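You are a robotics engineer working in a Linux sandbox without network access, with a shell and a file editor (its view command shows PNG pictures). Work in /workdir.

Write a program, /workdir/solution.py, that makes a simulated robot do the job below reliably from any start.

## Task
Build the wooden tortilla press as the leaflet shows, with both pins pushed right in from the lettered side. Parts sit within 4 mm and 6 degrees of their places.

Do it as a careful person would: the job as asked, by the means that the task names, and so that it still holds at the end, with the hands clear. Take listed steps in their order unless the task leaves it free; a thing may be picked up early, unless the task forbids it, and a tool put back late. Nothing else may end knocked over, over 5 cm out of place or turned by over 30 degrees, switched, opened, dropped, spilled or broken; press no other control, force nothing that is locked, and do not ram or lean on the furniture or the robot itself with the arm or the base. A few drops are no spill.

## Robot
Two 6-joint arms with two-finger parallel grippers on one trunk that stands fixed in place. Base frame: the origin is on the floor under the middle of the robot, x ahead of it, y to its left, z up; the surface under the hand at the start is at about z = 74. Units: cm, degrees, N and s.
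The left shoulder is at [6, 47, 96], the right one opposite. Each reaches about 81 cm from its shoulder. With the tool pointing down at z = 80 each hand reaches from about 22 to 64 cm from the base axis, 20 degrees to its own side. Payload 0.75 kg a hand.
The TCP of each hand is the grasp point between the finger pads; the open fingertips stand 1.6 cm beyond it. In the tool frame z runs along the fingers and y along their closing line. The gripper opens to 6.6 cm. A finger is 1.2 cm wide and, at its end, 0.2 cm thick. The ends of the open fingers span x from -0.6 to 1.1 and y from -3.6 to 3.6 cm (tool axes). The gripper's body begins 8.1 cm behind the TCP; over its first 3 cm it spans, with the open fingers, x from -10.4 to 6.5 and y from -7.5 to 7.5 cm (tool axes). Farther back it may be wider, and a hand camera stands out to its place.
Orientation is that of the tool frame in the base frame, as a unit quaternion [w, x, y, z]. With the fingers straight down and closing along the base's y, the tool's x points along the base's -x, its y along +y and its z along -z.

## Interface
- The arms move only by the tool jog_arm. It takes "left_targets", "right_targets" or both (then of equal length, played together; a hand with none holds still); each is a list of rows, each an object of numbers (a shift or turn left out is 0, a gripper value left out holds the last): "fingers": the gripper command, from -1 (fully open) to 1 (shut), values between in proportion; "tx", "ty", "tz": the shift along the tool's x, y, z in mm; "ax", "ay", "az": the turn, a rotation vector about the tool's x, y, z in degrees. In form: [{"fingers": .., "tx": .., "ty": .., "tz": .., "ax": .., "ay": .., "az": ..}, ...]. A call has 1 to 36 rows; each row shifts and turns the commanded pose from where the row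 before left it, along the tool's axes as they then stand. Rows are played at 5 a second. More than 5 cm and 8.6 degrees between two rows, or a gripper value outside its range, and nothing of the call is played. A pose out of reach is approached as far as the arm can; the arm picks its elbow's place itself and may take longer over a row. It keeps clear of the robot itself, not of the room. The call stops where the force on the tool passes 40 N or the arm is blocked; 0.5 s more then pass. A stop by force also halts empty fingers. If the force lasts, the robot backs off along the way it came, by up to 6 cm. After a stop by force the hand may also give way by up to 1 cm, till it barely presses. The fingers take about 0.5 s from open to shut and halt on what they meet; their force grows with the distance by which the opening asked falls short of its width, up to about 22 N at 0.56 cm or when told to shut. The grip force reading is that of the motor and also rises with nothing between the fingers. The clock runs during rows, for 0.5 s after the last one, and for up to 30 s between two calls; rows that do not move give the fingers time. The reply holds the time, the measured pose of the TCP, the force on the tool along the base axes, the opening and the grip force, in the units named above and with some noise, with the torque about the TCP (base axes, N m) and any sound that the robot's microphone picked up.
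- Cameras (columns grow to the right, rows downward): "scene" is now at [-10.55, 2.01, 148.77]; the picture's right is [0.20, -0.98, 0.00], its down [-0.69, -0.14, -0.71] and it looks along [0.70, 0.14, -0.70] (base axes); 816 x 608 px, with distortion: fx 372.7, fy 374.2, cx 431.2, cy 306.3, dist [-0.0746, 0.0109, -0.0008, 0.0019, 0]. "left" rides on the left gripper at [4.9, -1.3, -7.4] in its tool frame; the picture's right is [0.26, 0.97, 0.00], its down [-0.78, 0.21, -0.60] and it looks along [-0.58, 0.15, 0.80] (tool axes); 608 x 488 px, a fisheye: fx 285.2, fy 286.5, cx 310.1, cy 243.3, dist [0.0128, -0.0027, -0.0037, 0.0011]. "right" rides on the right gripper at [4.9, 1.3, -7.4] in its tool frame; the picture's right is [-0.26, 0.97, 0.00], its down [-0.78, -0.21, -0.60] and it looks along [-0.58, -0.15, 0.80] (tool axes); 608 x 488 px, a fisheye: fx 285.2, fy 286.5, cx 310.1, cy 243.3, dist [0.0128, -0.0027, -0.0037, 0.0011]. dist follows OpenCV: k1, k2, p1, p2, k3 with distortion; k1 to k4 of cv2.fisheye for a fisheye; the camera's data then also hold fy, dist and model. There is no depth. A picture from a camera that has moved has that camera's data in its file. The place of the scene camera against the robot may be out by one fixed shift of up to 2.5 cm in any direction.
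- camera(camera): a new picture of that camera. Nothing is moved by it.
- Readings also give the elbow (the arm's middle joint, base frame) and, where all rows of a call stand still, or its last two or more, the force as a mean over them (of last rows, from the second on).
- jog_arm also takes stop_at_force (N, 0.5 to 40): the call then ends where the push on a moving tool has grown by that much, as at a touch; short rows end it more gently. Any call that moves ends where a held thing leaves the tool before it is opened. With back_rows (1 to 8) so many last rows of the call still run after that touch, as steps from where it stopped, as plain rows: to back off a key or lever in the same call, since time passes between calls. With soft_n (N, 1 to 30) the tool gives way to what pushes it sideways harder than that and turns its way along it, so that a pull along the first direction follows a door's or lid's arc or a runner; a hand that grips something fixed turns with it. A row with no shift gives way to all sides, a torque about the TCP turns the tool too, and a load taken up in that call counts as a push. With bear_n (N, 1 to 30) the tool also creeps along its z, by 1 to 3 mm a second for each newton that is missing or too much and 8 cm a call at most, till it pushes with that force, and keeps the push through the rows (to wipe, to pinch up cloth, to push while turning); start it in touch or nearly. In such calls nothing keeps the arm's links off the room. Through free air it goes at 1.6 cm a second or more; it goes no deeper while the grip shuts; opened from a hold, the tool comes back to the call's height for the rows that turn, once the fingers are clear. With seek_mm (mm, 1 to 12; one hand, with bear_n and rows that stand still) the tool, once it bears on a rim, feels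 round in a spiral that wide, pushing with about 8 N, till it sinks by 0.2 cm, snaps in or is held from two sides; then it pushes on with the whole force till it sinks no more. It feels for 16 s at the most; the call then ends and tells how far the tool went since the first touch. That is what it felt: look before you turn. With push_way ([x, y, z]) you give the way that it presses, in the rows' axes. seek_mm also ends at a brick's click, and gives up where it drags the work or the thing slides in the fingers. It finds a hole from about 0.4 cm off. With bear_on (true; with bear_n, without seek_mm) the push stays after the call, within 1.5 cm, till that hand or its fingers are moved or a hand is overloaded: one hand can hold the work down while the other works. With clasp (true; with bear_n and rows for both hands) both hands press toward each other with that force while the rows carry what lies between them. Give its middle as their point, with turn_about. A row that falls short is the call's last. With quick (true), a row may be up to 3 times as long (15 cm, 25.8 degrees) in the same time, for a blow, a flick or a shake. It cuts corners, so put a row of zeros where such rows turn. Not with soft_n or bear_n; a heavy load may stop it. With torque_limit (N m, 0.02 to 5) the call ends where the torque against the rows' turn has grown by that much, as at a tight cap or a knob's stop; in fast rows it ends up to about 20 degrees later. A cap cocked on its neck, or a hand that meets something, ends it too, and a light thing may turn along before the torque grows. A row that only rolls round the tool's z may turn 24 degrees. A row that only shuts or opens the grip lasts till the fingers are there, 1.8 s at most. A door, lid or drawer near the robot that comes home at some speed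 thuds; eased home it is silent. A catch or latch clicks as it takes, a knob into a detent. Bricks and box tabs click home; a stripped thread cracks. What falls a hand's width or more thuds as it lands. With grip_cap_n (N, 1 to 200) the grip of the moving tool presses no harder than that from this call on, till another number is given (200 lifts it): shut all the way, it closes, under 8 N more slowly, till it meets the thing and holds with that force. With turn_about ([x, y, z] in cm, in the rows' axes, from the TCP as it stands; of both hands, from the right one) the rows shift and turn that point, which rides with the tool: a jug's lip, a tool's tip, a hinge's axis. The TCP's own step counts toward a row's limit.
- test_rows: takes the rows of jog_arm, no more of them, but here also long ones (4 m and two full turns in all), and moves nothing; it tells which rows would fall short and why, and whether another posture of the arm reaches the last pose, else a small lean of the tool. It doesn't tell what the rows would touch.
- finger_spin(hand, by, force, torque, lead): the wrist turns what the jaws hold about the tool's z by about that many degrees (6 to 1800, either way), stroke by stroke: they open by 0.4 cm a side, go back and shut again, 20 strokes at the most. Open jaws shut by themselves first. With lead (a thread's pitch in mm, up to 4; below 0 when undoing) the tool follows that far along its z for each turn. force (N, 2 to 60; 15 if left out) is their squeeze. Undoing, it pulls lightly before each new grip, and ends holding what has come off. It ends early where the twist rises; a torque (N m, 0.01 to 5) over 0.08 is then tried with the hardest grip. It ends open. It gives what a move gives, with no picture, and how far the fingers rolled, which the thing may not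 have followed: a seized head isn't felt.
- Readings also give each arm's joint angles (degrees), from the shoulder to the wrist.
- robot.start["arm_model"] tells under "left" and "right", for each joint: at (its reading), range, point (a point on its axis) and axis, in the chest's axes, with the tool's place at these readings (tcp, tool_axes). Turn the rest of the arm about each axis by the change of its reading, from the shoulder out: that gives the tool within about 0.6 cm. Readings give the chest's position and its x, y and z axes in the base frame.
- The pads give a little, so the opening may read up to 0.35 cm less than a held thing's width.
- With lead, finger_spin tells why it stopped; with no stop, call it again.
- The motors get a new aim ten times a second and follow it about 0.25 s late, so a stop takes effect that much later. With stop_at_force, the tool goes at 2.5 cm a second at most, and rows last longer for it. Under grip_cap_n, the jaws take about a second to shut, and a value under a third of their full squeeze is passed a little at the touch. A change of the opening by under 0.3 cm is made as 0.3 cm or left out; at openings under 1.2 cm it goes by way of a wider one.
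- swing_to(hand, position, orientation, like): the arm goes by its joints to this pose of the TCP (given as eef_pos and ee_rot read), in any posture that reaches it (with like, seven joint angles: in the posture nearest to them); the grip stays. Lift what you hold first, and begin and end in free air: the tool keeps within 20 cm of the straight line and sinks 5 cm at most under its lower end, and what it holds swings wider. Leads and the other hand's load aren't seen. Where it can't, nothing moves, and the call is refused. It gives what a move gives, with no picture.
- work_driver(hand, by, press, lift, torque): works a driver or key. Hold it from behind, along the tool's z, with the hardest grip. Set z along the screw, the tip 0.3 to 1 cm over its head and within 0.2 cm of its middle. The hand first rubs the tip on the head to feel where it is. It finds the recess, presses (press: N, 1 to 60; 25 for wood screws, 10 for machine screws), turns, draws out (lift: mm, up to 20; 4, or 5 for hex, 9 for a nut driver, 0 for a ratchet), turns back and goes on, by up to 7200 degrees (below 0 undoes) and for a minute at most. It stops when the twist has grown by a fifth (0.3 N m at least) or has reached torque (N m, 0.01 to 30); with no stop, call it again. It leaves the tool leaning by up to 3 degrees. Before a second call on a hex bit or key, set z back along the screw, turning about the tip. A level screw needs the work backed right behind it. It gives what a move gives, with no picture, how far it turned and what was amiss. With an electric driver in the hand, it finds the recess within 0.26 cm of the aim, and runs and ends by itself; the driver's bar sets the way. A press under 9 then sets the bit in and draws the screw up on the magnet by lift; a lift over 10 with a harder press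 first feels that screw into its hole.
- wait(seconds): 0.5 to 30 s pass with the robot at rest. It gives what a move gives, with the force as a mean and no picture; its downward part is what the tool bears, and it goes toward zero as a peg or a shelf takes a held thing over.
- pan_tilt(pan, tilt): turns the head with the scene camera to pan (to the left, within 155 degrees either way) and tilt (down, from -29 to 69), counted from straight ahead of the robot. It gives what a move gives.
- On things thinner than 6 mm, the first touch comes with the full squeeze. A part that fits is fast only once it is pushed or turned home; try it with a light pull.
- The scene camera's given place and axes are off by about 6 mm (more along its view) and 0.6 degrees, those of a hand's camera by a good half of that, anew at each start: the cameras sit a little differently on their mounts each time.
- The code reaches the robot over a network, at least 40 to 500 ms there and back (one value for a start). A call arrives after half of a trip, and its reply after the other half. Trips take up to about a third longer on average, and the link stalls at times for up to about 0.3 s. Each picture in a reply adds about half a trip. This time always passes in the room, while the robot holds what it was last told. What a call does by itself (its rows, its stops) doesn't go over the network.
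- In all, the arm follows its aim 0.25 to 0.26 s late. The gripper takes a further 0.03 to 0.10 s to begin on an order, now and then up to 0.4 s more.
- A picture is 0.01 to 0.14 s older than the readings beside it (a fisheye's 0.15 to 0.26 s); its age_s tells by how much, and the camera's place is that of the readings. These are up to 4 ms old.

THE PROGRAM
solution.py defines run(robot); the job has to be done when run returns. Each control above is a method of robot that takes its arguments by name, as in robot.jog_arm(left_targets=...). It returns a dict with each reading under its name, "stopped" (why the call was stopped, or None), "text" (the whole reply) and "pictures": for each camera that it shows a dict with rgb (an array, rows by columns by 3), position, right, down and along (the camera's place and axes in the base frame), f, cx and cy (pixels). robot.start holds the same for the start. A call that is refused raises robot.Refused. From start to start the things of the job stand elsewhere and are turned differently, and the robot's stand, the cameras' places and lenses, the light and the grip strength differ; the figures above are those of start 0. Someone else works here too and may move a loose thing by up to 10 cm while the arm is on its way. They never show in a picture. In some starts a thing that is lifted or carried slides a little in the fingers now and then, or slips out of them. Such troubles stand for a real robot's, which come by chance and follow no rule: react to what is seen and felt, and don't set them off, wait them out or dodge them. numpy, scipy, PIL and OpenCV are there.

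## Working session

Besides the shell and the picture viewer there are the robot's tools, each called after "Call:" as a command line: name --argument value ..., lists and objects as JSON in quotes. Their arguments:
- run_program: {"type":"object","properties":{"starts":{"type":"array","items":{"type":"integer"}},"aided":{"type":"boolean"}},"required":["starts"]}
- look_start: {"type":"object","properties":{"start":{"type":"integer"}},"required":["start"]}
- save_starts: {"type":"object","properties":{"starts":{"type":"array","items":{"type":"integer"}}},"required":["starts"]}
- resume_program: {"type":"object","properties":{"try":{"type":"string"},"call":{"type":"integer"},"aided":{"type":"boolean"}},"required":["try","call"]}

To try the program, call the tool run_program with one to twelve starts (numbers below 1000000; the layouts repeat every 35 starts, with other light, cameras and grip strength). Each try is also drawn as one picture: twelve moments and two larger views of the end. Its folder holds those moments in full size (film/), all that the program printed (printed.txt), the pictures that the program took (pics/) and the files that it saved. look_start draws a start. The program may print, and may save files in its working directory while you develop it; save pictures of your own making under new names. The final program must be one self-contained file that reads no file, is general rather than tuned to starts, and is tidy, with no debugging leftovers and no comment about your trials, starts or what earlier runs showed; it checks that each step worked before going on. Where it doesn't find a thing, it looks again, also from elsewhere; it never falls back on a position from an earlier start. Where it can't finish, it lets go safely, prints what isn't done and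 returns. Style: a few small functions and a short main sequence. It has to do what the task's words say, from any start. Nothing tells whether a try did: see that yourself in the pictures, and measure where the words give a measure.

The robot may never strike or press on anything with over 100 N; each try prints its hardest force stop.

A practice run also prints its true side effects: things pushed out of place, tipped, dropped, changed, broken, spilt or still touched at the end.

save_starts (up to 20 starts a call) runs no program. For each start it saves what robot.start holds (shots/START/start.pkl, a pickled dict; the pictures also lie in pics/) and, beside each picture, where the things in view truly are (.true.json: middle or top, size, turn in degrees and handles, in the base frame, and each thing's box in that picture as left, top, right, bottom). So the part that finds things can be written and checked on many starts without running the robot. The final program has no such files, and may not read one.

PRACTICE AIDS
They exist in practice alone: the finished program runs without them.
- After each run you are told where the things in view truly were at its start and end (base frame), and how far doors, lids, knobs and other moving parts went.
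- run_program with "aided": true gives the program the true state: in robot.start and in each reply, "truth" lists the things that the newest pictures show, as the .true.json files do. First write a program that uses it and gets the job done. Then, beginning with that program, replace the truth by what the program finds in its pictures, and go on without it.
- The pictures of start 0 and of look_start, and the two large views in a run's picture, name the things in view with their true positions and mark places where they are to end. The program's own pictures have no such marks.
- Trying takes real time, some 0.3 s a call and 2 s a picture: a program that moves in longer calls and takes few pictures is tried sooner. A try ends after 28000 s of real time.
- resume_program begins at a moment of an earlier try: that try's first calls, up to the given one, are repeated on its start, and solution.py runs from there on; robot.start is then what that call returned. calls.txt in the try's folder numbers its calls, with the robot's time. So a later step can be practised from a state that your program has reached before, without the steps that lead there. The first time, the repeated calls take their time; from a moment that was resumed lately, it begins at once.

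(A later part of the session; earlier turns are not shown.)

```bash
cd /workdir; sleep 575; tail -n +23 tmp/n2.txt
```

```text
1024 rest(51,-26) 38s D:ba/l(41,5,-75) H:s/l H:t/r R:lever R:lever D:le/r(46,-43,-36) | 0.0l 0.1l 0.1r 0.0r 0.3l 0.8r 0.5r 0.5r
1025 rest(48,-31) 44s D:ba/l(42,-5,169) D:ba/r(41,1,-85) H:t/r D:pl/l(55,36,42) R:lever | 0.0l 0.0l 0.0r 0.0r 0.8l 0.6r 0.9r 0.5r
1026 rest(45,-34) 62s H:t/r H:t/r H:t/r D:pl/l(49,32,-97) D:ba/r(42,1,-94) D:le/r(58,-42,-98) | 0.0l 0.0l 0.0r 0.0r 1.0l 0.8r 0.1r 0.5r
1027 rest(53,-13) 27s H:t/r D:ba/l(38,7,-93) | 0.0l 0.3l 0.0r 0.7r 0.1l 1.7r 0.7r 0.6r
1028 rest(37,-6) 29s H:s/l D:ba/l(41,20,-93) H:t/l D:le/r(55,3,-89) D:le/l(59,31,-74) | 0.0l 0.0l 1.5r 0.0l 0.0l 0.5l 0.1l 0.2r
1029 rest(46,-33) 27s H:t/r H:s/l D:ba/r(42,3,-84) D:pl/l(45,37,-178) | 0.0l 0.0l 0.0r 0.0r 0.7l 0.8r 0.9r 0.5r
1030 rest(49,-17) 13s D:ba/l(40,8,-89) | 0.0l 0.5l 0.1r 0.0r 0.1l 1.5r 1.5r 0.5r
1031 rest(45,-21) 28s H:s/l D:ba/l(41,7,-84) D:pl/l(54,38,-53) D:le/r(47,-38,44) | 0.0l 0.0l 0.1r 0.0r 0.2l 0.9r 0.6r 0.5r
1032 rest(36,-24) 34s H:t/r H:s/l D:ba/l(41,3,-88) D:pl/l(43,36,176) D:le/r(58,-46,-144) | 0.0l 1.9l 0.0r 0.0r 0.6l 0.8r 0.2r 0.5r
1033 rest(46,-19) 27s H:s/l H:t/r D:ba/l(40,7,-100) H:p/r | 0.0l 0.0l 0.0r 0.0r 0.8l 2.2l 1.1r 0.5r
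1034 rest(54,-11) 33s H:t/r H:t/r D:ba/l(40,7,-97) R:lever | 0.0l 0.0l 0.0r 0.0r 0.3l 1.4r 0.9r 1.6r
2001 rest(46,-33) 48s H:t/r H:s/l H:t/r D:ba/r(41,2,-75) D:pl/l(50,35,-101) R:lever D:le/r(59,-33,115) | 0.0l 0.0l 0.0r 0.0r 0.5l 1.1r 0.2r 0.5r
2002 rest(39,-37) 22s H:s/l D:ba/l(41,2,-84) | 0.0l 0.1l 0.0r 0.0r 1.4l 0.8r 0.3r 0.5r
2003 rest(55,-38) 49s H:s/l H:t/r D:ba/r(41,1,-84) R:lever D:le/r(38,-34,-99) | 0.0l 0.0l 0.0r 0.0r 0.8l 0.6r 0.2r 0.5r
2004 rest(35,-11) 37s D:ba/l(39,12,-95) H:t/l H:p/l R:lever | 0.1l 0.5l 0.1r 0.0l 0.0l 0.1l 1.4r 1.0r
2005 rest(51,-20) 43s D:ba/l(40,4,-87) H:s/l R:lever D:le/r(60,-34,-131) | 0.0l 0.0l 0.0r 0.0r 0.9l 0.3r 0.2r 0.5r
2006 rest(60,-31) 53s D:ba/r(45,-7,-9) H:s/l D:ba/l(41,3,-79) H:s/l D:pl/l(50,38,78) D:le/r(44,-35,118) | 0.0l 0.0l 0.0r 0.0r 0.5l 0.4r 0.3r 0.5r
2007 rest(49,-31) 36s D:ba/r(44,-6,-31) H:s/l D:ba/l(41,2,-92) D:pl/l(49,35,-83) D:le/r(61,-34,-110) | 0.0l 0.0l 0.0r 0.0r 0.8l 0.8r 0.6r 0.5r
2008 rest(49,-20) 28s D:ba/l(53,-1,-177) H:s/l D:ba/r(40,4,-89) D:le/r(60,-30,-115) | 0.0l 0.0l 0.0r 0.0r 0.3l 0.9r 0.2r 0.5r
2009 rest(36,-13) 10s R:lever | 0.0l 0.0l 0.4r 0.0r 1.1l 0.9l 2.2r 0.5r
2010 rest(51,-34) 30s H:t/r D:ba/r(41,3,-80) H:s/l D:pl/l(51,36,-100) D:le/r(36,-34,-81) | 0.0l 0.0l 0.0r 0.0r 0.5l 0.7r 0.2r 0.5r
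2011 rest(41,-23) 31s H:t/r D:ba/l(41,4,-91) D:pl/l(53,40,51) R:lever D:le/r(55,-34,87) | 0.0l 0.0l 0.0r 0.0r 0.6l 0.9r 0.3r 0.5r
2012 rest(44,-17) 17s D:pl/l(54,41,-54) R:lever D:le/r(58,-36,135) | 0.0l 0.7l 0.0r 0.0r 0.1l 2.6r 0.6r 0.5r
2013 rest(45,-38) 27s D:pl/l(55,40,36) D:ba/l(40,4,-99) D:le/r(60,-30,149) | 0.0l 0.0l 0.0r 0.0r 0.5l 1.0r 0.2r 0.5r
2015 rest(51,-18) 59s H:t/r H:t/r H:t/r D:le/r(33,-30,84) D:ba/l(41,5,-87) | 0.0l 0.0l 0.1r 0.0r 0.5l 1.0r 0.5r 0.5r
2016 rest(47,-23) 20s D:ba/l(41,4,-84) H:t/l R:lever D:le/r(47,-37,-1) | 0.0l 0.0l 0.0r 0.0r 0.6l 0.8r 0.3r 0.5r
2017 rest(47,-38) 31s H:s/l D:ba/l(41,4,-93) D:pl/l(55,40,41) R:lever D:le/r(60,-32,133) | 0.0l 0.0l 0.0r 0.0r 0.6l 0.9r 0.2r 0.5r
2018 rest(52,-20) 24s H:t/r D:ba/l(42,6,-88) D:pl/l(49,41,-151) D:le/r(61,-37,-127) | 0.0l 0.0l 0.1r 0.6r 0.3l 1.0r 0.6r 0.5r
2019 rest(50,-24) 38s H:t/r H:t/r H:t/r D:ba/r(41,2,-85) R:lever R:lever D:le/r(53,-38,3) | 0.0l 0.0l 0.0r 0.0r 0.7l 0.6r 0.2r 0.5r
2020 rest(48,-17) 24s H:s/l D:ba/l(41,8,-78) H:t/r H:t/r | 0.0l 0.0l 0.3r 0.1r 0.1l 1.0r 2.0r 0.5r
2021 rest(42,-25) 26s D:ba/l(41,3,-87) D:pl/l(46,36,-169) R:lever D:le/r(55,-34,90) | 0.0l 1.6l 0.0r 0.8r 0.6l 0.8r 0.3r 0.5r
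2022 rest(52,-27) 34s H:t/r D:ba/l(41,4,-92) D:pl/l(46,38,-151) D:le/r(37,-34,-46) | 0.0l 0.0l 0.0r 0.2r 0.5l 0.9r 0.2r 0.5r
2023 rest(40,-24) 52s H:t/r H:s/l H:t/l D:ba/r(41,3,-89) D:pl/l(51,37,-53) | 0.0l 0.0l 0.0r 3.0l 0.6l 0.8r 0.4r 0.5r
2024 rest(51,-25) 34s D:ba/l(41,5,-79) H:s/l H:t/r R:lever R:lever D:le/r(46,-44,-35) | 0.0l 0.1l 0.1r 0.0r 0.3l 0.7r 0.4r 0.5r
2025 rest(48,-31) 31s D:ba/r(41,0,-83) H:t/r D:pl/l(53,36,46) R:lever | 0.0l 0.0l 0.0r 0.0r 1.0l 0.6r 1.0r 0.5r
```

```bash
cd /workdir; sleep 420; tail -n +46 tmp/n2.txt; pgrep -f t22.py
```

```text
2013 rest(45,-38) 27s D:pl/l(55,40,36) D:ba/l(40,4,-99) D:le/r(60,-30,149) | 0.0l 0.0l 0.0r 0.0r 0.5l 1.0r 0.2r 0.5r
2015 rest(51,-18) 59s H:t/r H:t/r H:t/r D:le/r(33,-30,84) D:ba/l(41,5,-87) | 0.0l 0.0l 0.1r 0.0r 0.5l 1.0r 0.5r 0.5r
2016 rest(47,-23) 20s D:ba/l(41,4,-84) H:t/l R:lever D:le/r(47,-37,-1) | 0.0l 0.0l 0.0r 0.0r 0.6l 0.8r 0.3r 0.5r
2017 rest(47,-38) 31s H:s/l D:ba/l(41,4,-93) D:pl/l(55,40,41) R:lever D:le/r(60,-32,133) | 0.0l 0.0l 0.0r 0.0r 0.6l 0.9r 0.2r 0.5r
2018 rest(52,-20) 24s H:t/r D:ba/l(42,6,-88) D:pl/l(49,41,-151) D:le/r(61,-37,-127) | 0.0l 0.0l 0.1r 0.6r 0.3l 1.0r 0.6r 0.5r
2019 rest(50,-24) 38s H:t/r H:t/r H:t/r D:ba/r(41,2,-85) R:lever R:lever D:le/r(53,-38,3) | 0.0l 0.0l 0.0r 0.0r 0.7l 0.6r 0.2r 0.5r
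2020 rest(48,-17) 24s H:s/l D:ba/l(41,8,-78) H:t/r H:t/r | 0.0l 0.0l 0.3r 0.1r 0.1l 1.0r 2.0r 0.5r
2021 rest(42,-25) 26s D:ba/l(41,3,-87) D:pl/l(46,36,-169) R:lever D:le/r(55,-34,90) | 0.0l 1.6l 0.0r 0.8r 0.6l 0.8r 0.3r 0.5r
2022 rest(52,-27) 34s H:t/r D:ba/l(41,4,-92) D:pl/l(46,38,-151) D:le/r(37,-34,-46) | 0.0l 0.0l 0.0r 0.2r 0.5l 0.9r 0.2r 0.5r
2023 rest(40,-24) 52s H:t/r H:s/l H:t/l D:ba/r(41,3,-89) D:pl/l(51,37,-53) | 0.0l 0.0l 0.0r 3.0l 0.6l 0.8r 0.4r 0.5r
2024 rest(51,-25) 34s D:ba/l(41,5,-79) H:s/l H:t/r R:lever R:lever D:le/r(46,-44,-35) | 0.0l 0.1l 0.1r 0.0r 0.3l 0.7r 0.4r 0.5r
2025 rest(48,-31) 31s D:ba/r(41,0,-83) H:t/r D:pl/l(53,36,46) R:lever | 0.0l 0.0l 0.0r 0.0r 1.0l 0.6r 1.0r 0.5r
2026 rest(45,-34) 81s H:t/r H:t/r H:t/r D:pl/l(50,30,-98) D:ba/r(40,1,-91) D:le/r(59,-41,-95) | 0.0l 0.0l 0.0r 0.0r 0.7l 0.8r 0.1r 0.5r
2027 rest(53,-13) 45s H:t/r D:ba/l(41,8,-84) D:ba/l(40,6,-83) | 0.0l 0.3l 0.1r 0.0r 0.1l 1.3r 0.5r 0.6r
2028 rest(37,-5) 61s H:s/l D:ba/l(42,21,-97) H:t/r D:le/r(51,-5,-57) D:le/l(47,-8,-86) D:le/r(55,-3,169) D:le/l(61,24,93) | 0.0l 0.0l 1.7r 0.3l 0.0l 0.1l 0.5l 0.1l
2029 rest(46,-33) 46s H:t/r H:s/l D:ba/r(41,1,-82) D:pl/l(45,36,180) | 0.0l 0.0l 0.0r 0.0r 0.7l 0.7r 0.8r 0.5r
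2030 rest(49,-17) 30s D:ba/l(40,9,-93) H:p/r | 0.0l 0.0l 0.0r 0.0r 0.0l 1.8l 1.8r 0.5r
2031 rest(45,-20) 57s H:s/l D:ba/l(41,6,-74) H:s/l D:pl/l(54,36,-55) R:lever D:le/r(44,-36,-29) | 0.0l 0.0l 0.5r 0.0r 0.2l 0.7r 0.8r 0.5r
2032 rest(36,-26) 56s H:t/r H:s/l D:ba/r(41,3,-86) D:pl/l(45,37,172) H:s/l D:le/r(57,-46,-144) | 0.0l 0.0l 0.0r 0.0r 0.6l 0.8r 0.1r 0.5r
2033 rest(44,-17) 33s H:t/r D:ba/l(41,8,-95) H:p/r | 0.0l 0.0l 0.1r 0.0r 0.7l 1.9l 0.8r 0.5r
2034 rest(55,-11) 52s H:t/r H:t/r D:ba/l(39,6,-93) R:lever | 0.0l 0.0l 0.0r 0.0r 0.2l 1.5r 1.2r 0.7r
```

```bash
cd /workdir; pgrep -f t22.py; timeout 500 python3 t53.py 0 2>&1 | tail -8; rm -rf src_024; cp -r src src_024
```

```text
The press is built.
sim 833.8 calls 371 pics 191 real 53.98153877258301
```

Call:
run_program --starts '[98,84,105,109,114,97,104,90,103,100,82,85]' --aided true

```text
start 98: the program ran to its end; ended at 1649 s after 868 calls; force stops 0; side effects: none; picture: runs/024_start98/film.png
truly, at the start (base frame, cm): wooden press base middle [52.3, 17.0, 75.4], turned -87.0 degrees; short wooden post middle [31.8, 52.6, 77.6], turned -128.0 degrees; short wooden post middle [43.2, 34.5, 77.6], turned -48.0 degrees; tall wooden post middle [44.5, -19.4, 79.0], turned 129.0 degrees; tall wooden post middle [54.7, -1.3, 79.0], turned -24.0 degrees; wooden press plate middle [48.4, 54.7, 76.6], turned 169.0 degrees; wooden press lever middle [61.9, -20.5, 75.3], turned -88.0 degrees; wooden pin middle [37.3, -2.1, 76.2], turned -104.0 degrees; wooden pin middle [35.7, -8.3, 76.2], turned -104.0 degrees; pin rest middle [36.6, -5.4, 75.0], turned -104.0 degrees
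truly, at the end (base frame, cm): wooden press base middle [39.3, 20.5, 75.4], turned -101.0 degrees; short wooden post middle [44.3, 29.6, 78.9], turned 79.0 degrees; short wooden post middle [38.1, 30.8, 78.8], turned 79.0 degrees; tall wooden post middle [40.7, 10.2, 80.3], turned -101.0 degrees; tall wooden post middle [34.4, 11.4, 80.2], turned 79.0 degrees; wooden press plate middle [39.7, 22.1, 79.4], turned -101.0 degrees; wooden press lever middle [39.6, 22.0, 83.3], turned -99.0 degrees; wooden pin middle [40.5, 30.3, 80.4], turned -101.0 degrees; wooden pin middle [36.9, 11.0, 83.3], turned -101.0 degrees; husk tamale middle [38.0, -68.8, 76.8], turned -90.0 degrees; husk tamale middle [38.0, -76.6, 76.8], turned -90.0 degrees; husk tamale middle [52.8, -72.7, 76.8], turned -90.0 degrees; husk tamale middle [38.0, -84.4, 76.8], turned -90.0 degrees; tamale board middle [45.5, -80.5, 74.6], turned -90.0 degrees; husk tamale middle [52.8, -80.5, 76.8], turned -90.0 degrees
short post 2 does not go in
short post 2 does not go in
short post 2 sticks
The press is built.

start 84: the program ran to its end; ended at 1142 s after 711 calls; force stops 0; side effects: none; picture: runs/024_start84/film.png
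truly, at the start (base frame, cm): wooden press base middle [40.0, 20.6, 75.4], turned -106.0 degrees; short wooden post middle [25.3, 42.6, 77.6], turned 118.0 degrees; short wooden post middle [57.8, 26.9, 77.6], turned -115.0 degrees; tall wooden post middle [25.1, 22.3, 79.0], turned 176.0 degrees; tall wooden post middle [33.8, -3.8, 79.0], turned -167.0 degrees; wooden press plate middle [50.4, 55.1, 76.6], turned 168.0 degrees; wooden press lever middle [57.1, 9.4, 75.3], turned -88.0 degrees; wooden pin middle [46.9, -6.0, 76.2], turned -72.0 degrees; wooden pin middle [48.9, -12.1, 76.2], turned -72.0 degrees; pin rest middle [48.1, -9.0, 75.0], turned -72.0 degrees
truly, at the end (base frame, cm): wooden press base middle [41.2, 13.3, 75.4], turned -108.0 degrees; short wooden post middle [41.3, 23.6, 78.8], turned 72.0 degrees; short wooden post middle [47.3, 21.6, 78.8], turned 72.0 degrees; tall wooden post middle [41.3, 2.9, 80.3], turned 72.0 degrees; tall wooden post middle [35.1, 4.8, 80.2], turned 72.0 degrees; wooden press plate middle [41.7, 14.8, 79.4], turned -109.0 degrees; wooden press lever middle [41.6, 14.6, 83.3], turned -107.0 degrees; wooden pin middle [43.7, 22.8, 80.4], turned -108.0 degrees; wooden pin middle [37.5, 4.0, 83.3], turned -107.0 degrees; husk tamale middle [33.0, -63.8, 76.8], turned -90.0 degrees; husk tamale middle [33.0, -71.6, 76.8], turned -90.0 degrees; husk tamale middle [47.8, -67.7, 76.8], turned -90.0 degrees; husk tamale middle [33.0, -79.4, 76.8], turned -90.0 degrees; tamale board middle [40.5, -75.5, 74.6], turned -90.0 degrees; husk tamale middle [47.8, -75.5, 76.8], turned -90.0 degrees; husk tamale middle [33.0, -87.2, 76.8], turned -90.0 degrees
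the base is not where it was
The press is built.

start 105: the program ran to its end; ended at 1094 s after 532 calls; force stops 0; side effects: none; picture: runs/024_start105/film.png
truly, at the start (base frame, cm): wooden press base middle [57.2, 16.8, 75.4], turned -81.0 degrees; short wooden post middle [52.8, 33.5, 77.6], turned -166.0 degrees; short wooden post middle [32.0, 29.9, 77.6], turned 157.0 degrees; tall wooden post middle [42.9, 6.0, 79.0], turned -49.0 degrees; tall wooden post middle [30.0, -13.7, 79.0], turned -94.0 degrees; wooden press plate middle [44.6, 51.6, 76.6], turned -92.0 degrees; wooden press lever middle [71.0, -20.8, 75.3], turned 176.0 degrees; wooden pin middle [55.5, -1.8, 76.2], turned -116.0 degrees; wooden pin middle [52.7, -7.6, 76.2], turned -116.0 degrees; pin rest middle [54.2, -4.8, 75.0], turned -116.0 degrees
truly, at the end (base frame, cm): wooden press base middle [38.6, 5.6, 75.4], turned -89.0 degrees; short wooden post middle [34.5, 21.2, 75.6], turned -89.0 degrees; short wooden post middle [41.7, 15.5, 78.8], turned 91.0 degrees; tall wooden post middle [41.9, -4.2, 80.2], turned -89.0 degrees; tall wooden post middle [35.6, -4.4, 80.2], turned -89.0 degrees; wooden press plate middle [44.7, 51.7, 76.6], turned -92.0 degrees; wooden press lever middle [71.0, -20.8, 75.3], turned 176.0 degrees; wooden pin middle [55.5, -1.8, 76.2], turned -116.0 degrees; wooden pin middle [63.8, 18.7, 74.9], turned -147.0 degrees; husk tamale middle [38.0, -68.8, 76.8], turned -90.0 degrees; husk tamale middle [38.0, -76.6, 76.8], turned -90.0 degrees; husk tamale middle [52.8, -72.7, 76.8], turned -90.0 degrees; husk tamale middle [38.0, -84.4, 76.8], turned -90.0 degrees; tamale board middle [45.5, -80.5, 74.6], turned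 -90.0 degrees; husk tamale middle [52.8, -80.5, 76.8], turned -90.0 degrees
short post 2 sticks
the left arm was stopped: stopped in row 5 (left hand): the held thing left the tool; the commanded pose is now the measured one
the plate has turned in the fingers
short post 2 does not go home
short post 2 does not go home
short post 2 does not go home
short post 2 does not go home
short post 2 does not go home
Not done: short post 2, plate, pin 1, lever, pin 2

start 109: the program ran to its end; ended at 1098 s after 628 calls; force stops 0; side effects: none; picture: runs/024_start109/film.png
truly, at the start (base frame, cm): wooden press base middle [38.9, 19.3, 75.4], turned 89.0 degrees; short wooden post middle [29.6, 46.2, 77.6], turned 85.0 degrees; short wooden post middle [61.6, 21.8, 77.6], turned 21.0 degrees; tall wooden post middle [34.0, -24.7, 79.0], turned -1.0 degrees; tall wooden post middle [59.8, 4.8, 79.0], turned 89.0 degrees; wooden press plate middle [47.6, 50.1, 76.6], turned 44.0 degrees; wooden press lever middle [61.0, -12.0, 75.3], turned -87.0 degrees; wooden pin middle [33.0, -8.5, 76.2], turned -67.0 degrees; wooden pin middle [35.5, -14.4, 76.2], turned -67.0 degrees; pin rest middle [34.4, -11.5, 75.0], turned -67.0 degrees; tortilla press leaflet middle [77.6, 20.9, 87.3], turned -88.0 degrees
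truly, at the end (base frame, cm): wooden press base middle [41.1, 13.1, 75.4], turned -107.0 degrees; short wooden post middle [47.0, 21.6, 78.8], turned 73.0 degrees; short wooden post middle [40.9, 23.4, 78.8], turned -107.0 degrees; tall wooden post middle [41.4, 2.6, 80.3], turned 74.0 degrees; tall wooden post middle [35.2, 4.4, 80.2], turned 73.0 degrees; wooden press plate middle [41.5, 14.7, 79.4], turned -108.0 degrees; wooden press lever middle [41.4, 14.4, 83.3], turned -105.0 degrees; wooden pin middle [43.3, 22.7, 80.4], turned -107.0 degrees; wooden pin middle [37.6, 3.7, 83.3], turned -106.0 degrees; husk tamale middle [33.0, -73.8, 76.8], turned -90.0 degrees; husk tamale middle [33.0, -81.6, 76.8], turned -90.0 degrees; husk tamale middle [47.8, -77.7, 76.8], turned -90.0 degrees; tamale board middle [40.5, -85.5, 74.6], turned -90.0 degrees; husk tamale middle [33.0, -89.4, 76.8], turned -90.0 degrees; husk tamale middle [47.8, -85.5, 76.8], turned -90.0 degrees
The press is built.

start 114: the program ran to its end; ended at 852 s after 556 calls; force stops 0; side effects: none; picture: runs/024_start114/film.png
truly, at the start (base frame, cm): wooden press base middle [46.5, 8.0, 75.4], turned -90.0 degrees; short wooden post middle [52.4, 25.1, 77.6], turned 133.0 degrees; short wooden post middle [33.4, 39.1, 77.6], turned -124.0 degrees; tall wooden post middle [33.8, 2.3, 79.0], turned -30.0 degrees; tall wooden post middle [41.6, -26.9, 79.0], turned -139.0 degrees; wooden press plate middle [56.2, 45.3, 76.6], turned 22.0 degrees; wooden press lever middle [61.0, -13.5, 75.3], turned -80.0 degrees; wooden pin middle [34.0, -9.5, 76.2], turned -73.0 degrees; wooden pin middle [35.9, -15.7, 76.2], turned -73.0 degrees; pin rest middle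 [35.1, -12.7, 75.0], turned -73.0 degrees
truly, at the end (base frame, cm): wooden press base middle [49.0, 9.0, 75.4], turned -82.0 degrees; short wooden post middle [50.7, 19.3, 78.8], turned 98.0 degrees; short wooden post middle [44.5, 18.3, 78.8], turned -82.0 degrees; tall wooden post middle [53.6, -0.4, 80.3], turned -82.0 degrees; tall wooden post middle [47.2, -1.2, 80.2], turned -82.0 degrees; wooden press plate middle [48.7, 10.7, 79.4], turned -83.0 degrees; wooden press lever middle [48.7, 10.5, 83.3], turned -80.0 degrees; wooden pin middle [47.0, 18.7, 80.4], turned -81.0 degrees; wooden pin middle [49.7, -0.9, 83.3], turned -82.0 degrees; husk tamale middle [38.0, -78.8, 76.8], turned -90.0 degrees; husk tamale middle [38.0, -86.6, 76.8], turned -90.0 degrees
The press is built.

start 97: the program ran to its end; ended at 1200 s after 781 calls; force stops 0; side effects: none; picture: runs/024_start97/film.png
truly, at the start (base frame, cm): wooden press base middle [51.8, 8.6, 75.4], turned 80.0 degrees; short wooden post middle [42.5, 27.3, 77.6], turned -144.0 degrees; short wooden post middle [63.5, 26.2, 77.6], turned -158.0 degrees; tall wooden post middle [43.3, -16.6, 79.0], turned 45.0 degrees; tall wooden post middle [34.9, 11.3, 79.0], turned 145.0 degrees; wooden press plate middle [47.9, 46.9, 76.6], turned 93.0 degrees; wooden press lever middle [47.4, -25.5, 75.3], turned -4.0 degrees; wooden pin middle [53.0, -9.7, 76.2], turned -91.0 degrees; wooden pin middle [52.9, -16.1, 76.2], turned -91.0 degrees; pin rest middle [53.1, -13.0, 75.0], turned -91.0 degrees
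truly, at the end (base frame, cm): wooden press base middle [39.8, 6.6, 75.4], turned -85.0 degrees; short wooden post middle [42.2, 16.7, 78.9], turned -86.0 degrees; short wooden post middle [35.8, 16.1, 78.8], turned 95.0 degrees; tall wooden post middle [37.5, -3.4, 80.2], turned 95.0 degrees; tall wooden post middle [43.9, -2.9, 80.3], turned -85.0 degrees; wooden press plate middle [39.7, 8.4, 79.4], turned -86.0 degrees; wooden press lever middle [39.8, 8.2, 83.3], turned -84.0 degrees; wooden pin middle [40.1, -3.2, 83.3], turned -85.0 degrees; wooden pin middle [38.3, 16.4, 80.4], turned -85.0 degrees; husk tamale middle [43.0, -73.8, 76.8], turned -90.0 degrees; husk tamale middle [43.0, -81.6, 76.8], turned -90.0 degrees
the plate is not where it was
pin 1 does not go in
the right arm was stopped: stopped in row 7 (right hand): the held thing left the tool; the commanded pose is now the measured one
The press is built.

start 104: the program ran to its end; ended at 1178 s after 688 calls; force stops 0; side effects: none; picture: runs/024_start104/film.png
truly, at the start (base frame, cm): wooden press base middle [48.5, 11.8, 75.4], turned 126.0 degrees; short wooden post middle [48.6, 34.1, 77.6], turned 70.0 degrees; short wooden post middle [30.6, 25.2, 77.6], turned 93.0 degrees; tall wooden post middle [38.7, -6.8, 79.0], turned 176.0 degrees; tall wooden post middle [29.8, 3.2, 79.0], turned -44.0 degrees; wooden press plate middle [56.6, 50.5, 76.6], turned 25.0 degrees; wooden press lever middle [66.1, -22.3, 75.3], turned -83.0 degrees; wooden pin middle [54.2, -7.6, 76.2], turned -82.0 degrees; wooden pin middle [55.1, -13.9, 76.2], turned -82.0 degrees; pin rest middle [54.8, -10.8, 75.0], turned -82.0 degrees; tortilla press leaflet middle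 [82.5, 20.0, 87.3], turned -93.0 degrees
truly, at the end (base frame, cm): wooden press base middle [40.7, 5.6, 75.4], turned -100.0 degrees; short wooden post middle [45.6, 14.8, 78.9], turned -100.0 degrees; short wooden post middle [39.3, 15.9, 78.8], turned -100.0 degrees; tall wooden post middle [35.9, -3.6, 80.2], turned 81.0 degrees; tall wooden post middle [42.2, -4.6, 80.3], turned 81.0 degrees; wooden press plate middle [41.2, 7.4, 79.4], turned -100.0 degrees; wooden press lever middle [41.0, 7.2, 83.3], turned -99.0 degrees; wooden pin middle [38.4, -4.0, 83.2], turned -100.0 degrees; wooden pin middle [41.8, 15.5, 80.5], turned -99.0 degrees; husk tamale middle [38.0, -68.8, 76.8], turned -90.0 degrees; husk tamale middle [38.0, -76.6, 76.8], turned -90.0 degrees; husk tamale middle [52.8, -72.7, 76.8], turned -90.0 degrees; husk tamale middle [38.0, -84.4, 76.8], turned -90.0 degrees; tamale board middle [45.5, -80.5, 74.6], turned -90.0 degrees; husk tamale middle [52.8, -80.5, 76.8], turned -90.0 degrees
Not done: pin 1

start 90: the program ran to its end; ended at 1092 s after 506 calls; force stops 0; side effects: none; picture: runs/024_start90/film.png
truly, at the start (base frame, cm): wooden press base middle [47.4, 6.2, 75.4], turned -3.0 degrees; short wooden post middle [31.0, 3.4, 77.6], turned 68.0 degrees; short wooden post middle [30.5, 23.4, 77.6], turned -24.0 degrees; tall wooden post middle [58.4, -16.8, 79.0], turned -50.0 degrees; tall wooden post middle [57.3, -7.8, 79.0], turned -86.0 degrees; wooden press plate middle [46.6, 38.5, 76.6], turned 23.0 degrees; wooden press lever middle [48.2, -34.4, 75.3], turned 6.0 degrees; wooden pin middle [46.6, -13.7, 76.2], turned -89.0 degrees; wooden pin middle [46.8, -20.1, 76.2], turned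 -89.0 degrees; pin rest middle [46.9, -17.0, 75.0], turned -89.0 degrees
truly, at the end (base frame, cm): wooden press base middle [41.5, 8.3, 75.4], turned -77.0 degrees; short wooden post middle [36.2, 17.1, 78.8], turned 104.0 degrees; short wooden post middle [42.3, 18.6, 78.8], turned -77.0 degrees; tall wooden post middle [40.7, -2.0, 80.2], turned -77.0 degrees; tall wooden post middle [46.8, -0.5, 80.2], turned -77.0 degrees; wooden press plate middle [51.6, 25.7, 78.2], turned 110.0 degrees; wooden press lever middle [48.2, -34.4, 75.3], turned 6.0 degrees; wooden pin middle [46.6, -13.7, 76.2], turned -89.0 degrees; wooden pin middle [46.8, -20.1, 76.2], turned -89.0 degrees; husk tamale middle [38.0, -78.8, 76.8], turned -90.0 degrees; husk tamale middle [38.0, -86.6, 76.8], turned -90.0 degrees
the right arm was stopped: stopped in row 7 (right hand): the held thing left the tool; the commanded pose is now the measured one
the left arm was stopped: stopped in row 28 (left hand): the held thing left the tool; the commanded pose is now the measured one
the plate is not where it was
the plate is not where it was
the plate is not where it was
the plate is not where it was
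the plate is not where it was
Not done: plate, pin 1, lever, pin 2

start 103: the program ran to its end; ended at 926 s after 557 calls; force stops 0; side effects: none; picture: runs/024_start103/film.png
truly, at the start (base frame, cm): wooden press base middle [51.0, 4.8, 75.4], turned 143.0 degrees; short wooden post middle [28.6, 17.5, 77.6], turned 27.0 degrees; short wooden post middle [31.1, 26.5, 77.6], turned 12.0 degrees; tall wooden post middle [32.3, -22.7, 79.0], turned 87.0 degrees; tall wooden post middle [31.7, -2.5, 79.0], turned 43.0 degrees; wooden press plate middle [56.8, 36.7, 76.6], turned -121.0 degrees; wooden press lever middle [59.0, -23.7, 75.3], turned -88.0 degrees; wooden pin middle [45.7, -14.7, 76.2], turned -103.0 degrees; wooden pin middle [44.3, -20.9, 76.2], turned -103.0 degrees; pin rest middle [45.1, -17.9, 75.0], turned -103.0 degrees
truly, at the end (base frame, cm): wooden press base middle [41.2, 7.1, 75.4], turned -97.0 degrees; short wooden post middle [45.7, 16.4, 78.9], turned -97.0 degrees; short wooden post middle [39.4, 17.2, 78.8], turned -97.0 degrees; tall wooden post middle [36.8, -2.3, 80.2], turned -97.0 degrees; tall wooden post middle [43.2, -3.2, 80.3], turned 83.0 degrees; wooden press plate middle [41.5, 8.7, 79.4], turned -98.0 degrees; wooden press lever middle [41.3, 8.6, 83.3], turned -96.0 degrees; wooden pin middle [41.9, 16.9, 80.5], turned -97.0 degrees; wooden pin middle [39.3, -2.6, 83.3], turned -98.0 degrees; husk tamale middle [38.0, -83.8, 76.8], turned -90.0 degrees
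The press is built.

start 100: the program ran to its end; ended at 934 s after 561 calls; force stops 0; side effects: none; picture: runs/024_start100/film.png
truly, at the start (base frame, cm): wooden press base middle [45.4, 16.5, 75.4], turned -135.0 degrees; short wooden post middle [27.0, 32.1, 77.6], turned -117.0 degrees; short wooden post middle [39.6, 39.9, 77.6], turned 57.0 degrees; tall wooden post middle [39.6, -8.5, 79.0], turned -58.0 degrees; tall wooden post middle [31.0, -16.3, 79.0], turned -88.0 degrees; wooden press plate middle [41.5, 55.9, 76.6], turned -88.0 degrees; wooden press lever middle [52.8, -29.8, 75.3], turned -179.0 degrees; wooden pin middle [50.1, -14.0, 76.2], turned -101.0 degrees; wooden pin middle [48.9, -20.2, 76.2], turned -101.0 degrees; pin rest middle [49.6, -17.2, 75.0], turned -101.0 degrees
truly, at the end (base frame, cm): wooden press base middle [40.5, 6.2, 75.4], turned -88.0 degrees; short wooden post middle [37.0, 15.9, 78.8], turned -88.0 degrees; short wooden post middle [43.3, 16.2, 78.8], turned 92.0 degrees; tall wooden post middle [44.2, -3.5, 80.3], turned -87.0 degrees; tall wooden post middle [37.8, -3.7, 80.2], turned 92.0 degrees; wooden press plate middle [40.5, 7.8, 79.4], turned -88.0 degrees; wooden press lever middle [40.4, 7.8, 83.3], turned -86.0 degrees; wooden pin middle [40.3, -3.6, 83.3], turned -88.0 degrees; wooden pin middle [39.6, 16.0, 80.4], turned -88.0 degrees; husk tamale middle [33.0, -73.8, 76.8], turned -90.0 degrees; husk tamale middle [33.0, -81.6, 76.8], turned -90.0 degrees; husk tamale middle [47.8, -77.7, 76.8], turned -90.0 degrees; tamale board middle [40.5, -85.5, 74.6], turned -90.0 degrees; husk tamale middle [33.0, -89.4, 76.8], turned -90.0 degrees; husk tamale middle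 [47.8, -85.5, 76.8], turned -90.0 degrees
The press is built.

start 82: the program ran to its end; ended at 987 s after 636 calls; force stops 0; side effects: none; picture: runs/024_start82/film.png
truly, at the start (base frame, cm): wooden press base middle [41.7, 8.0, 75.4], turned -99.0 degrees; short wooden post middle [61.2, 11.3, 77.6], turned 172.0 degrees; short wooden post middle [35.9, 40.8, 77.6], turned -67.0 degrees; tall wooden post middle [34.5, -10.0, 79.0], turned 80.0 degrees; tall wooden post middle [52.8, -33.4, 79.0], turned -58.0 degrees; wooden press plate middle [66.8, 36.6, 76.6], turned -87.0 degrees; wooden press lever middle [69.7, -38.1, 75.3], turned 91.0 degrees; wooden pin middle [44.7, -13.8, 76.2], turned -90.0 degrees; wooden pin middle [44.8, -20.2, 76.2], turned -90.0 degrees; pin rest middle [44.9, -17.1, 75.0], turned -90.0 degrees
truly, at the end (base frame, cm): wooden press base middle [42.0, 7.8, 75.4], turned -83.0 degrees; short wooden post middle [37.7, 17.3, 78.8], turned 96.0 degrees; short wooden post middle [44.0, 18.0, 78.8], turned -84.0 degrees; tall wooden post middle [46.4, -1.5, 80.3], turned 97.0 degrees; tall wooden post middle [40.0, -2.3, 80.2], turned -83.0 degrees; wooden press plate middle [41.8, 9.6, 79.4], turned -84.0 degrees; wooden press lever middle [41.8, 9.4, 83.3], turned -82.0 degrees; wooden pin middle [42.5, -2.0, 83.3], turned -84.0 degrees; wooden pin middle [40.3, 17.6, 80.4], turned -84.0 degrees; husk tamale middle [43.0, -83.8, 76.8], turned -90.0 degrees
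the right arm was stopped: stopped in row 6 (right hand): the held thing left the tool; the commanded pose is now the measured one
The press is built.

start 85: the program ran to its end; ended at 1023 s after 584 calls; force stops 0; side effects: none; picture: runs/024_start85/film.png
truly, at the start (base frame, cm): wooden press base middle [52.0, 12.2, 75.4], turned 155.0 degrees; short wooden post middle [43.9, 30.9, 77.6], turned -72.0 degrees; short wooden post middle [35.8, 40.6, 77.6], turned -178.0 degrees; tall wooden post middle [38.0, -24.6, 79.0], turned -133.0 degrees; tall wooden post middle [32.4, -18.1, 79.0], turned 152.0 degrees; wooden press plate middle [51.9, 48.1, 76.6], turned -15.0 degrees; wooden press lever middle [46.7, -7.1, 75.3], turned -2.0 degrees; wooden pin middle [52.1, -15.6, 76.2], turned -110.0 degrees; wooden pin middle [50.0, -21.6, 76.2], turned -110.0 degrees; pin rest middle [51.2, -18.7, 75.0], turned -110.0 degrees
truly, at the end (base frame, cm): wooden press base middle [40.4, 4.2, 75.4], turned -100.0 degrees; short wooden post middle [39.1, 14.4, 78.8], turned -100.0 degrees; short wooden post middle [45.3, 13.4, 78.9], turned 79.0 degrees; tall wooden post middle [41.9, -6.1, 80.3], turned 80.0 degrees; tall wooden post middle [35.6, -4.9, 80.2], turned 80.0 degrees; wooden press plate middle [40.7, 5.9, 79.4], turned -101.0 degrees; wooden press lever middle [40.5, 5.7, 83.3], turned -98.0 degrees; wooden pin middle [38.1, -5.4, 83.3], turned -100.0 degrees; wooden pin middle [41.6, 14.0, 80.5], turned -100.0 degrees; husk tamale middle [38.0, -78.8, 76.8], turned -90.0 degrees; husk tamale middle [38.0, -86.6, 76.8], turned -90.0 degrees
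The press is built.
```

```bash
cd /workdir; for s in 98 84 105 109 114 97 104 90 103 100 82 85; do echo "== $s"; grep -A1 INSPECT runs/024_start$s/log.txt | tail -2 | cut -c1-420; grep -cE "CAUGHT" runs/024_start$s/log.txt; done
```

```text
== 98
1640.3 INSPECT short1 0.45 short2 0.32 tall1 0.48 tall2 0.14 plate 0.44 pin1 0.44 lever 0.27 pin2 0.39
1640.3     true sh -9.89 3.17 4.90 (e -0.07 0.06 -0.09) y0 t0 | sh -9.88 -3.14 4.80 (e -0.03 0.06 0.02) y0 t0 | ta 9.84 3.34 6.30 (e -0.08 -0.00 -0.02) y0 t2 | ta 9.87 -3.07 6.20 (e -0.12 -0.05 0.07) y0 t0 | pl -1.65 0.09 5.40 (e -0.08 0.08 -0.03) y0 t0 | pi -9.85 -0.69 6.40 (e -0.07 0.20 0.04) y0 t90 | le -1.53 0.01 9.30 (e 0.05 -0.00 0.00) y2 t0 | pi 9.78 -0.54 9.30 (e -0.12 -0.06 0.07) y0 t91
19
== 84
1134.9 INSPECT short1 0.37 short2 0.37 tall1 0.58 tall2 0.71 plate 0.34 pin1 0.24 lever 0.54 pin2 0.55
1134.9     true sh -9.78 3.24 4.80 (e -0.08 0.04 -0.01) y0 t0 | sh -9.83 -3.09 4.80 (e -0.07 0.05 0.01) y0 t0 | ta 9.86 3.31 6.30 (e 0.01 0.06 -0.03) y0 t2 | ta 9.97 -3.17 6.20 (e 0.09 0.13 0.06) y0 t0 | pl -1.58 0.01 5.40 (e -0.03 0.09 -0.03) y-1 t0 | pi -9.81 -0.56 6.40 (e -0.03 0.01 0.03) y0 t90 | le -1.36 -0.02 9.30 (e 0.02 0.05 -0.01) y1 t0 | pi 9.99 -0.65 9.30 (e 0.01 0.13 0.04) y1 t91
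5
== 105
1075.9 INSPECT short1 0.34 short2 6.86 tall1 0.24 tall2 0.28
1075.9     true sh -9.84 3.27 4.80 (e -0.04 -0.03 0.00) y0 t0 | ta 9.86 3.13 6.20 (e -0.03 0.11 0.03) y0 t0 | ta 9.95 -3.17 6.20 (e -0.04 0.02 0.02) y0 t0
8
== 109
1090.6 INSPECT short1 0.38 short2 0.37 tall1 0.68 tall2 0.59 plate 0.18 pin1 0.42 lever 0.49 pin2 0.45
1090.6     true sh -9.85 3.16 4.80 (e -0.02 0.10 -0.02) y0 t0 | sh -9.79 -3.20 4.80 (e -0.09 0.18 0.04) y-0 t0 | ta 9.95 3.36 6.30 (e -0.02 0.02 -0.01) y1 t2 | ta 10.04 -3.10 6.20 (e -0.02 0.02 0.10) y0 t0 | pl -1.65 -0.09 5.40 (e -0.02 0.09 -0.04) y-1 t0 | pi -9.82 -0.70 6.40 (e -0.07 0.22 0.02) y-0 t90 | le -1.33 -0.09 9.30 (e -0.03 0.13 0.01) y2 t0 | pi 10.01 -0.60 9.30 (e -0.06 0.09 0.01) y1 t91
3
== 114
 845.4 INSPECT short1 0.51 short2 0.23 tall1 0.60 tall2 0.36 plate 0.16 pin1 0.32 lever 0.29 pin2 0.27
 845.4     true sh -9.96 3.12 4.80 (e -0.02 0.09 -0.02) y0 t0 | sh -9.84 -3.16 4.80 (e -0.03 0.07 0.01) y0 t0 | ta 9.95 3.25 6.30 (e -0.03 0.11 -0.02) y0 t2 | ta 9.85 -3.20 6.20 (e 0.08 0.06 0.11) y0 t0 | pl -1.73 -0.06 5.40 (e 0.02 0.11 -0.04) y-1 t0 | pi -9.88 -0.63 6.40 (e -0.04 0.03 0.07) y1 t90 | le -1.53 -0.09 9.30 (e 0.08 0.08 0.01) y2 t0 | pi 9.90 -0.68 9.30 (e -0.06 0.18 -0.03) y0 t91
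1
== 97
1193.7 INSPECT short1 0.34 short2 0.26 tall1 0.50 tall2 0.19 plate 0.36 pin1 0.43 lever 0.41 pin2 0.46
1193.7     true sh -9.85 3.27 4.90 (e -0.01 -0.02 -0.12) y-1 t1 | sh -9.81 -3.16 4.80 (e -0.07 0.05 0.01) y0 t0 | ta 9.82 3.26 6.30 (e -0.07 0.09 -0.05) y0 t2 | ta 9.76 -3.16 6.20 (e 0.01 0.08 0.08) y0 t0 | pl -1.80 0.06 5.40 (e 0.00 0.03 -0.06) y-1 t0 | pi -9.89 -0.64 6.40 (e -0.07 0.04 0.06) y0 t90 | le -1.59 0.14 9.30 (e 0.02 0.02 -0.01) y1 t0 | pi 9.79 -0.56 9.30 (e -0.12 0.05 0.08) y0 t91
12
== 104
1171.0 INSPECT short1 0.61 short2 0.51 tall1 0.54 tall2 0.32 plate 0.76 pin1 7.85 lever 0.43 pin2 0.29
1171.0     true sh -9.91 3.23 4.90 (e -0.06 0.10 -0.05) y0 t2 | sh -9.90 -3.17 4.80 (e -0.05 0.15 0.03) y0 t0 | ta 9.78 3.25 6.30 (e 0.13 0.09 -0.05) y1 t1 | ta 9.89 -3.13 6.20 (e -0.15 0.09 0.07) y1 t0 | pl -1.86 0.18 5.40 (e -0.03 0.05 -0.05) y0 t0 | le -1.63 0.02 9.30 (e 0.01 0.14 -0.01) y1 t0 | pi 9.85 -0.60 9.20 (e -0.11 0.09 0.13) y0 t90
5
== 90
1
== 103
 919.3 INSPECT short1 0.41 short2 0.29 tall1 0.50 tall2 0.19 plate 0.26 pin1 0.42 lever 0.49 pin2 0.36
 919.3     true sh -9.78 3.33 4.90 (e -0.12 -0.06 -0.02) y0 t2 | sh -9.81 -3.02 4.80 (e -0.05 -0.03 0.04) y0 t0 | ta 9.98 3.24 6.30 (e -0.07 0.08 -0.02) y0 t2 | ta 9.87 -3.22 6.20 (e -0.09 0.13 0.10) y0 t0 | pl -1.62 0.10 5.40 (e -0.11 -0.02 -0.04) y-1 t0 | pi -9.81 -0.50 6.50 (e -0.05 0.05 0.05) y0 t91 | le -1.50 -0.08 9.30 (e 0.14 0.05 0.00) y1 t0 | pi 9.86 -0.70 9.30 (e -0.15 0.13 0.11) y-1 t91
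3
== 100
 926.9 INSPECT short1 0.23 short2 0.32 tall1 0.46 tall2 0.22 plate 0.44 pin1 0.32 lever 0.24 pin2 0.22
 926.9     true sh -9.90 3.15 4.80 (e 0.03 0.03 -0.01) y0 t0 | sh -9.82 -3.16 4.80 (e -0.05 0.12 0.04) y0 t0 | ta 9.82 3.36 6.30 (e 0.00 -0.03 -0.04) y1 t1 | ta 9.80 -3.04 6.20 (e -0.02 -0.02 0.08) y0 t0 | pl -1.60 0.06 5.40 (e -0.04 0.11 -0.04) y0 t0 | pi -9.83 -0.56 6.40 (e 0.01 0.08 0.06) y0 t90 | le -1.60 -0.04 9.30 (e 0.07 0.07 0.00) y2 t0 | pi 9.79 -0.54 9.30 (e -0.00 0.03 -0.00) y0 t91
1
== 82
 980.4 INSPECT short1 0.31 short2 0.52 tall1 0.49 tall2 0.12 plate 0.48 pin1 0.47 lever 0.28 pin2 0.13
 980.4     true sh -9.88 3.23 4.80 (e 0.00 0.00 -0.01) y-1 t0 | sh -9.95 -3.11 4.80 (e -0.03 0.06 0.01) y-1 t0 | ta 9.77 3.23 6.30 (e 0.12 0.09 -0.04) y0 t2 | ta 9.78 -3.22 6.20 (e 0.03 0.09 0.04) y0 t0 | pl -1.81 0.02 5.40 (e -0.03 0.10 -0.04) y-1 t0 | pi -9.93 -0.49 6.40 (e -0.04 -0.04 0.07) y-1 t90 | le -1.61 -0.00 9.30 (e 0.05 0.11 -0.01) y1 t0 | pi 9.79 -0.70 9.30 (e 0.03 0.12 0.02) y-1 t91
5
== 85
1017.6 INSPECT short1 0.42 short2 0.34 tall1 0.50 tall2 0.16 plate 0.47 pin1 0.48 lever 0.33 pin2 0.16
1017.6     true sh -9.91 3.23 4.90 (e -0.03 -0.01 -0.10) y-1 t0 | sh -9.82 -3.05 4.80 (e -0.09 -0.02 0.02) y0 t0 | ta 9.88 3.27 6.30 (e -0.08 0.08 -0.03) y0 t2 | ta 9.80 -3.15 6.20 (e -0.05 0.03 0.06) y0 t0 | pl -1.73 0.00 5.40 (e -0.14 0.08 -0.03) y-1 t0 | pi -9.86 -0.52 6.50 (e -0.09 0.03 -0.04) y0 t90 | le -1.49 -0.16 9.30 (e 0.01 0.09 0.00) y2 t0 | pi 9.85 -0.60 9.30 (e -0.11 0.03 0.01) y0 t91
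0
```

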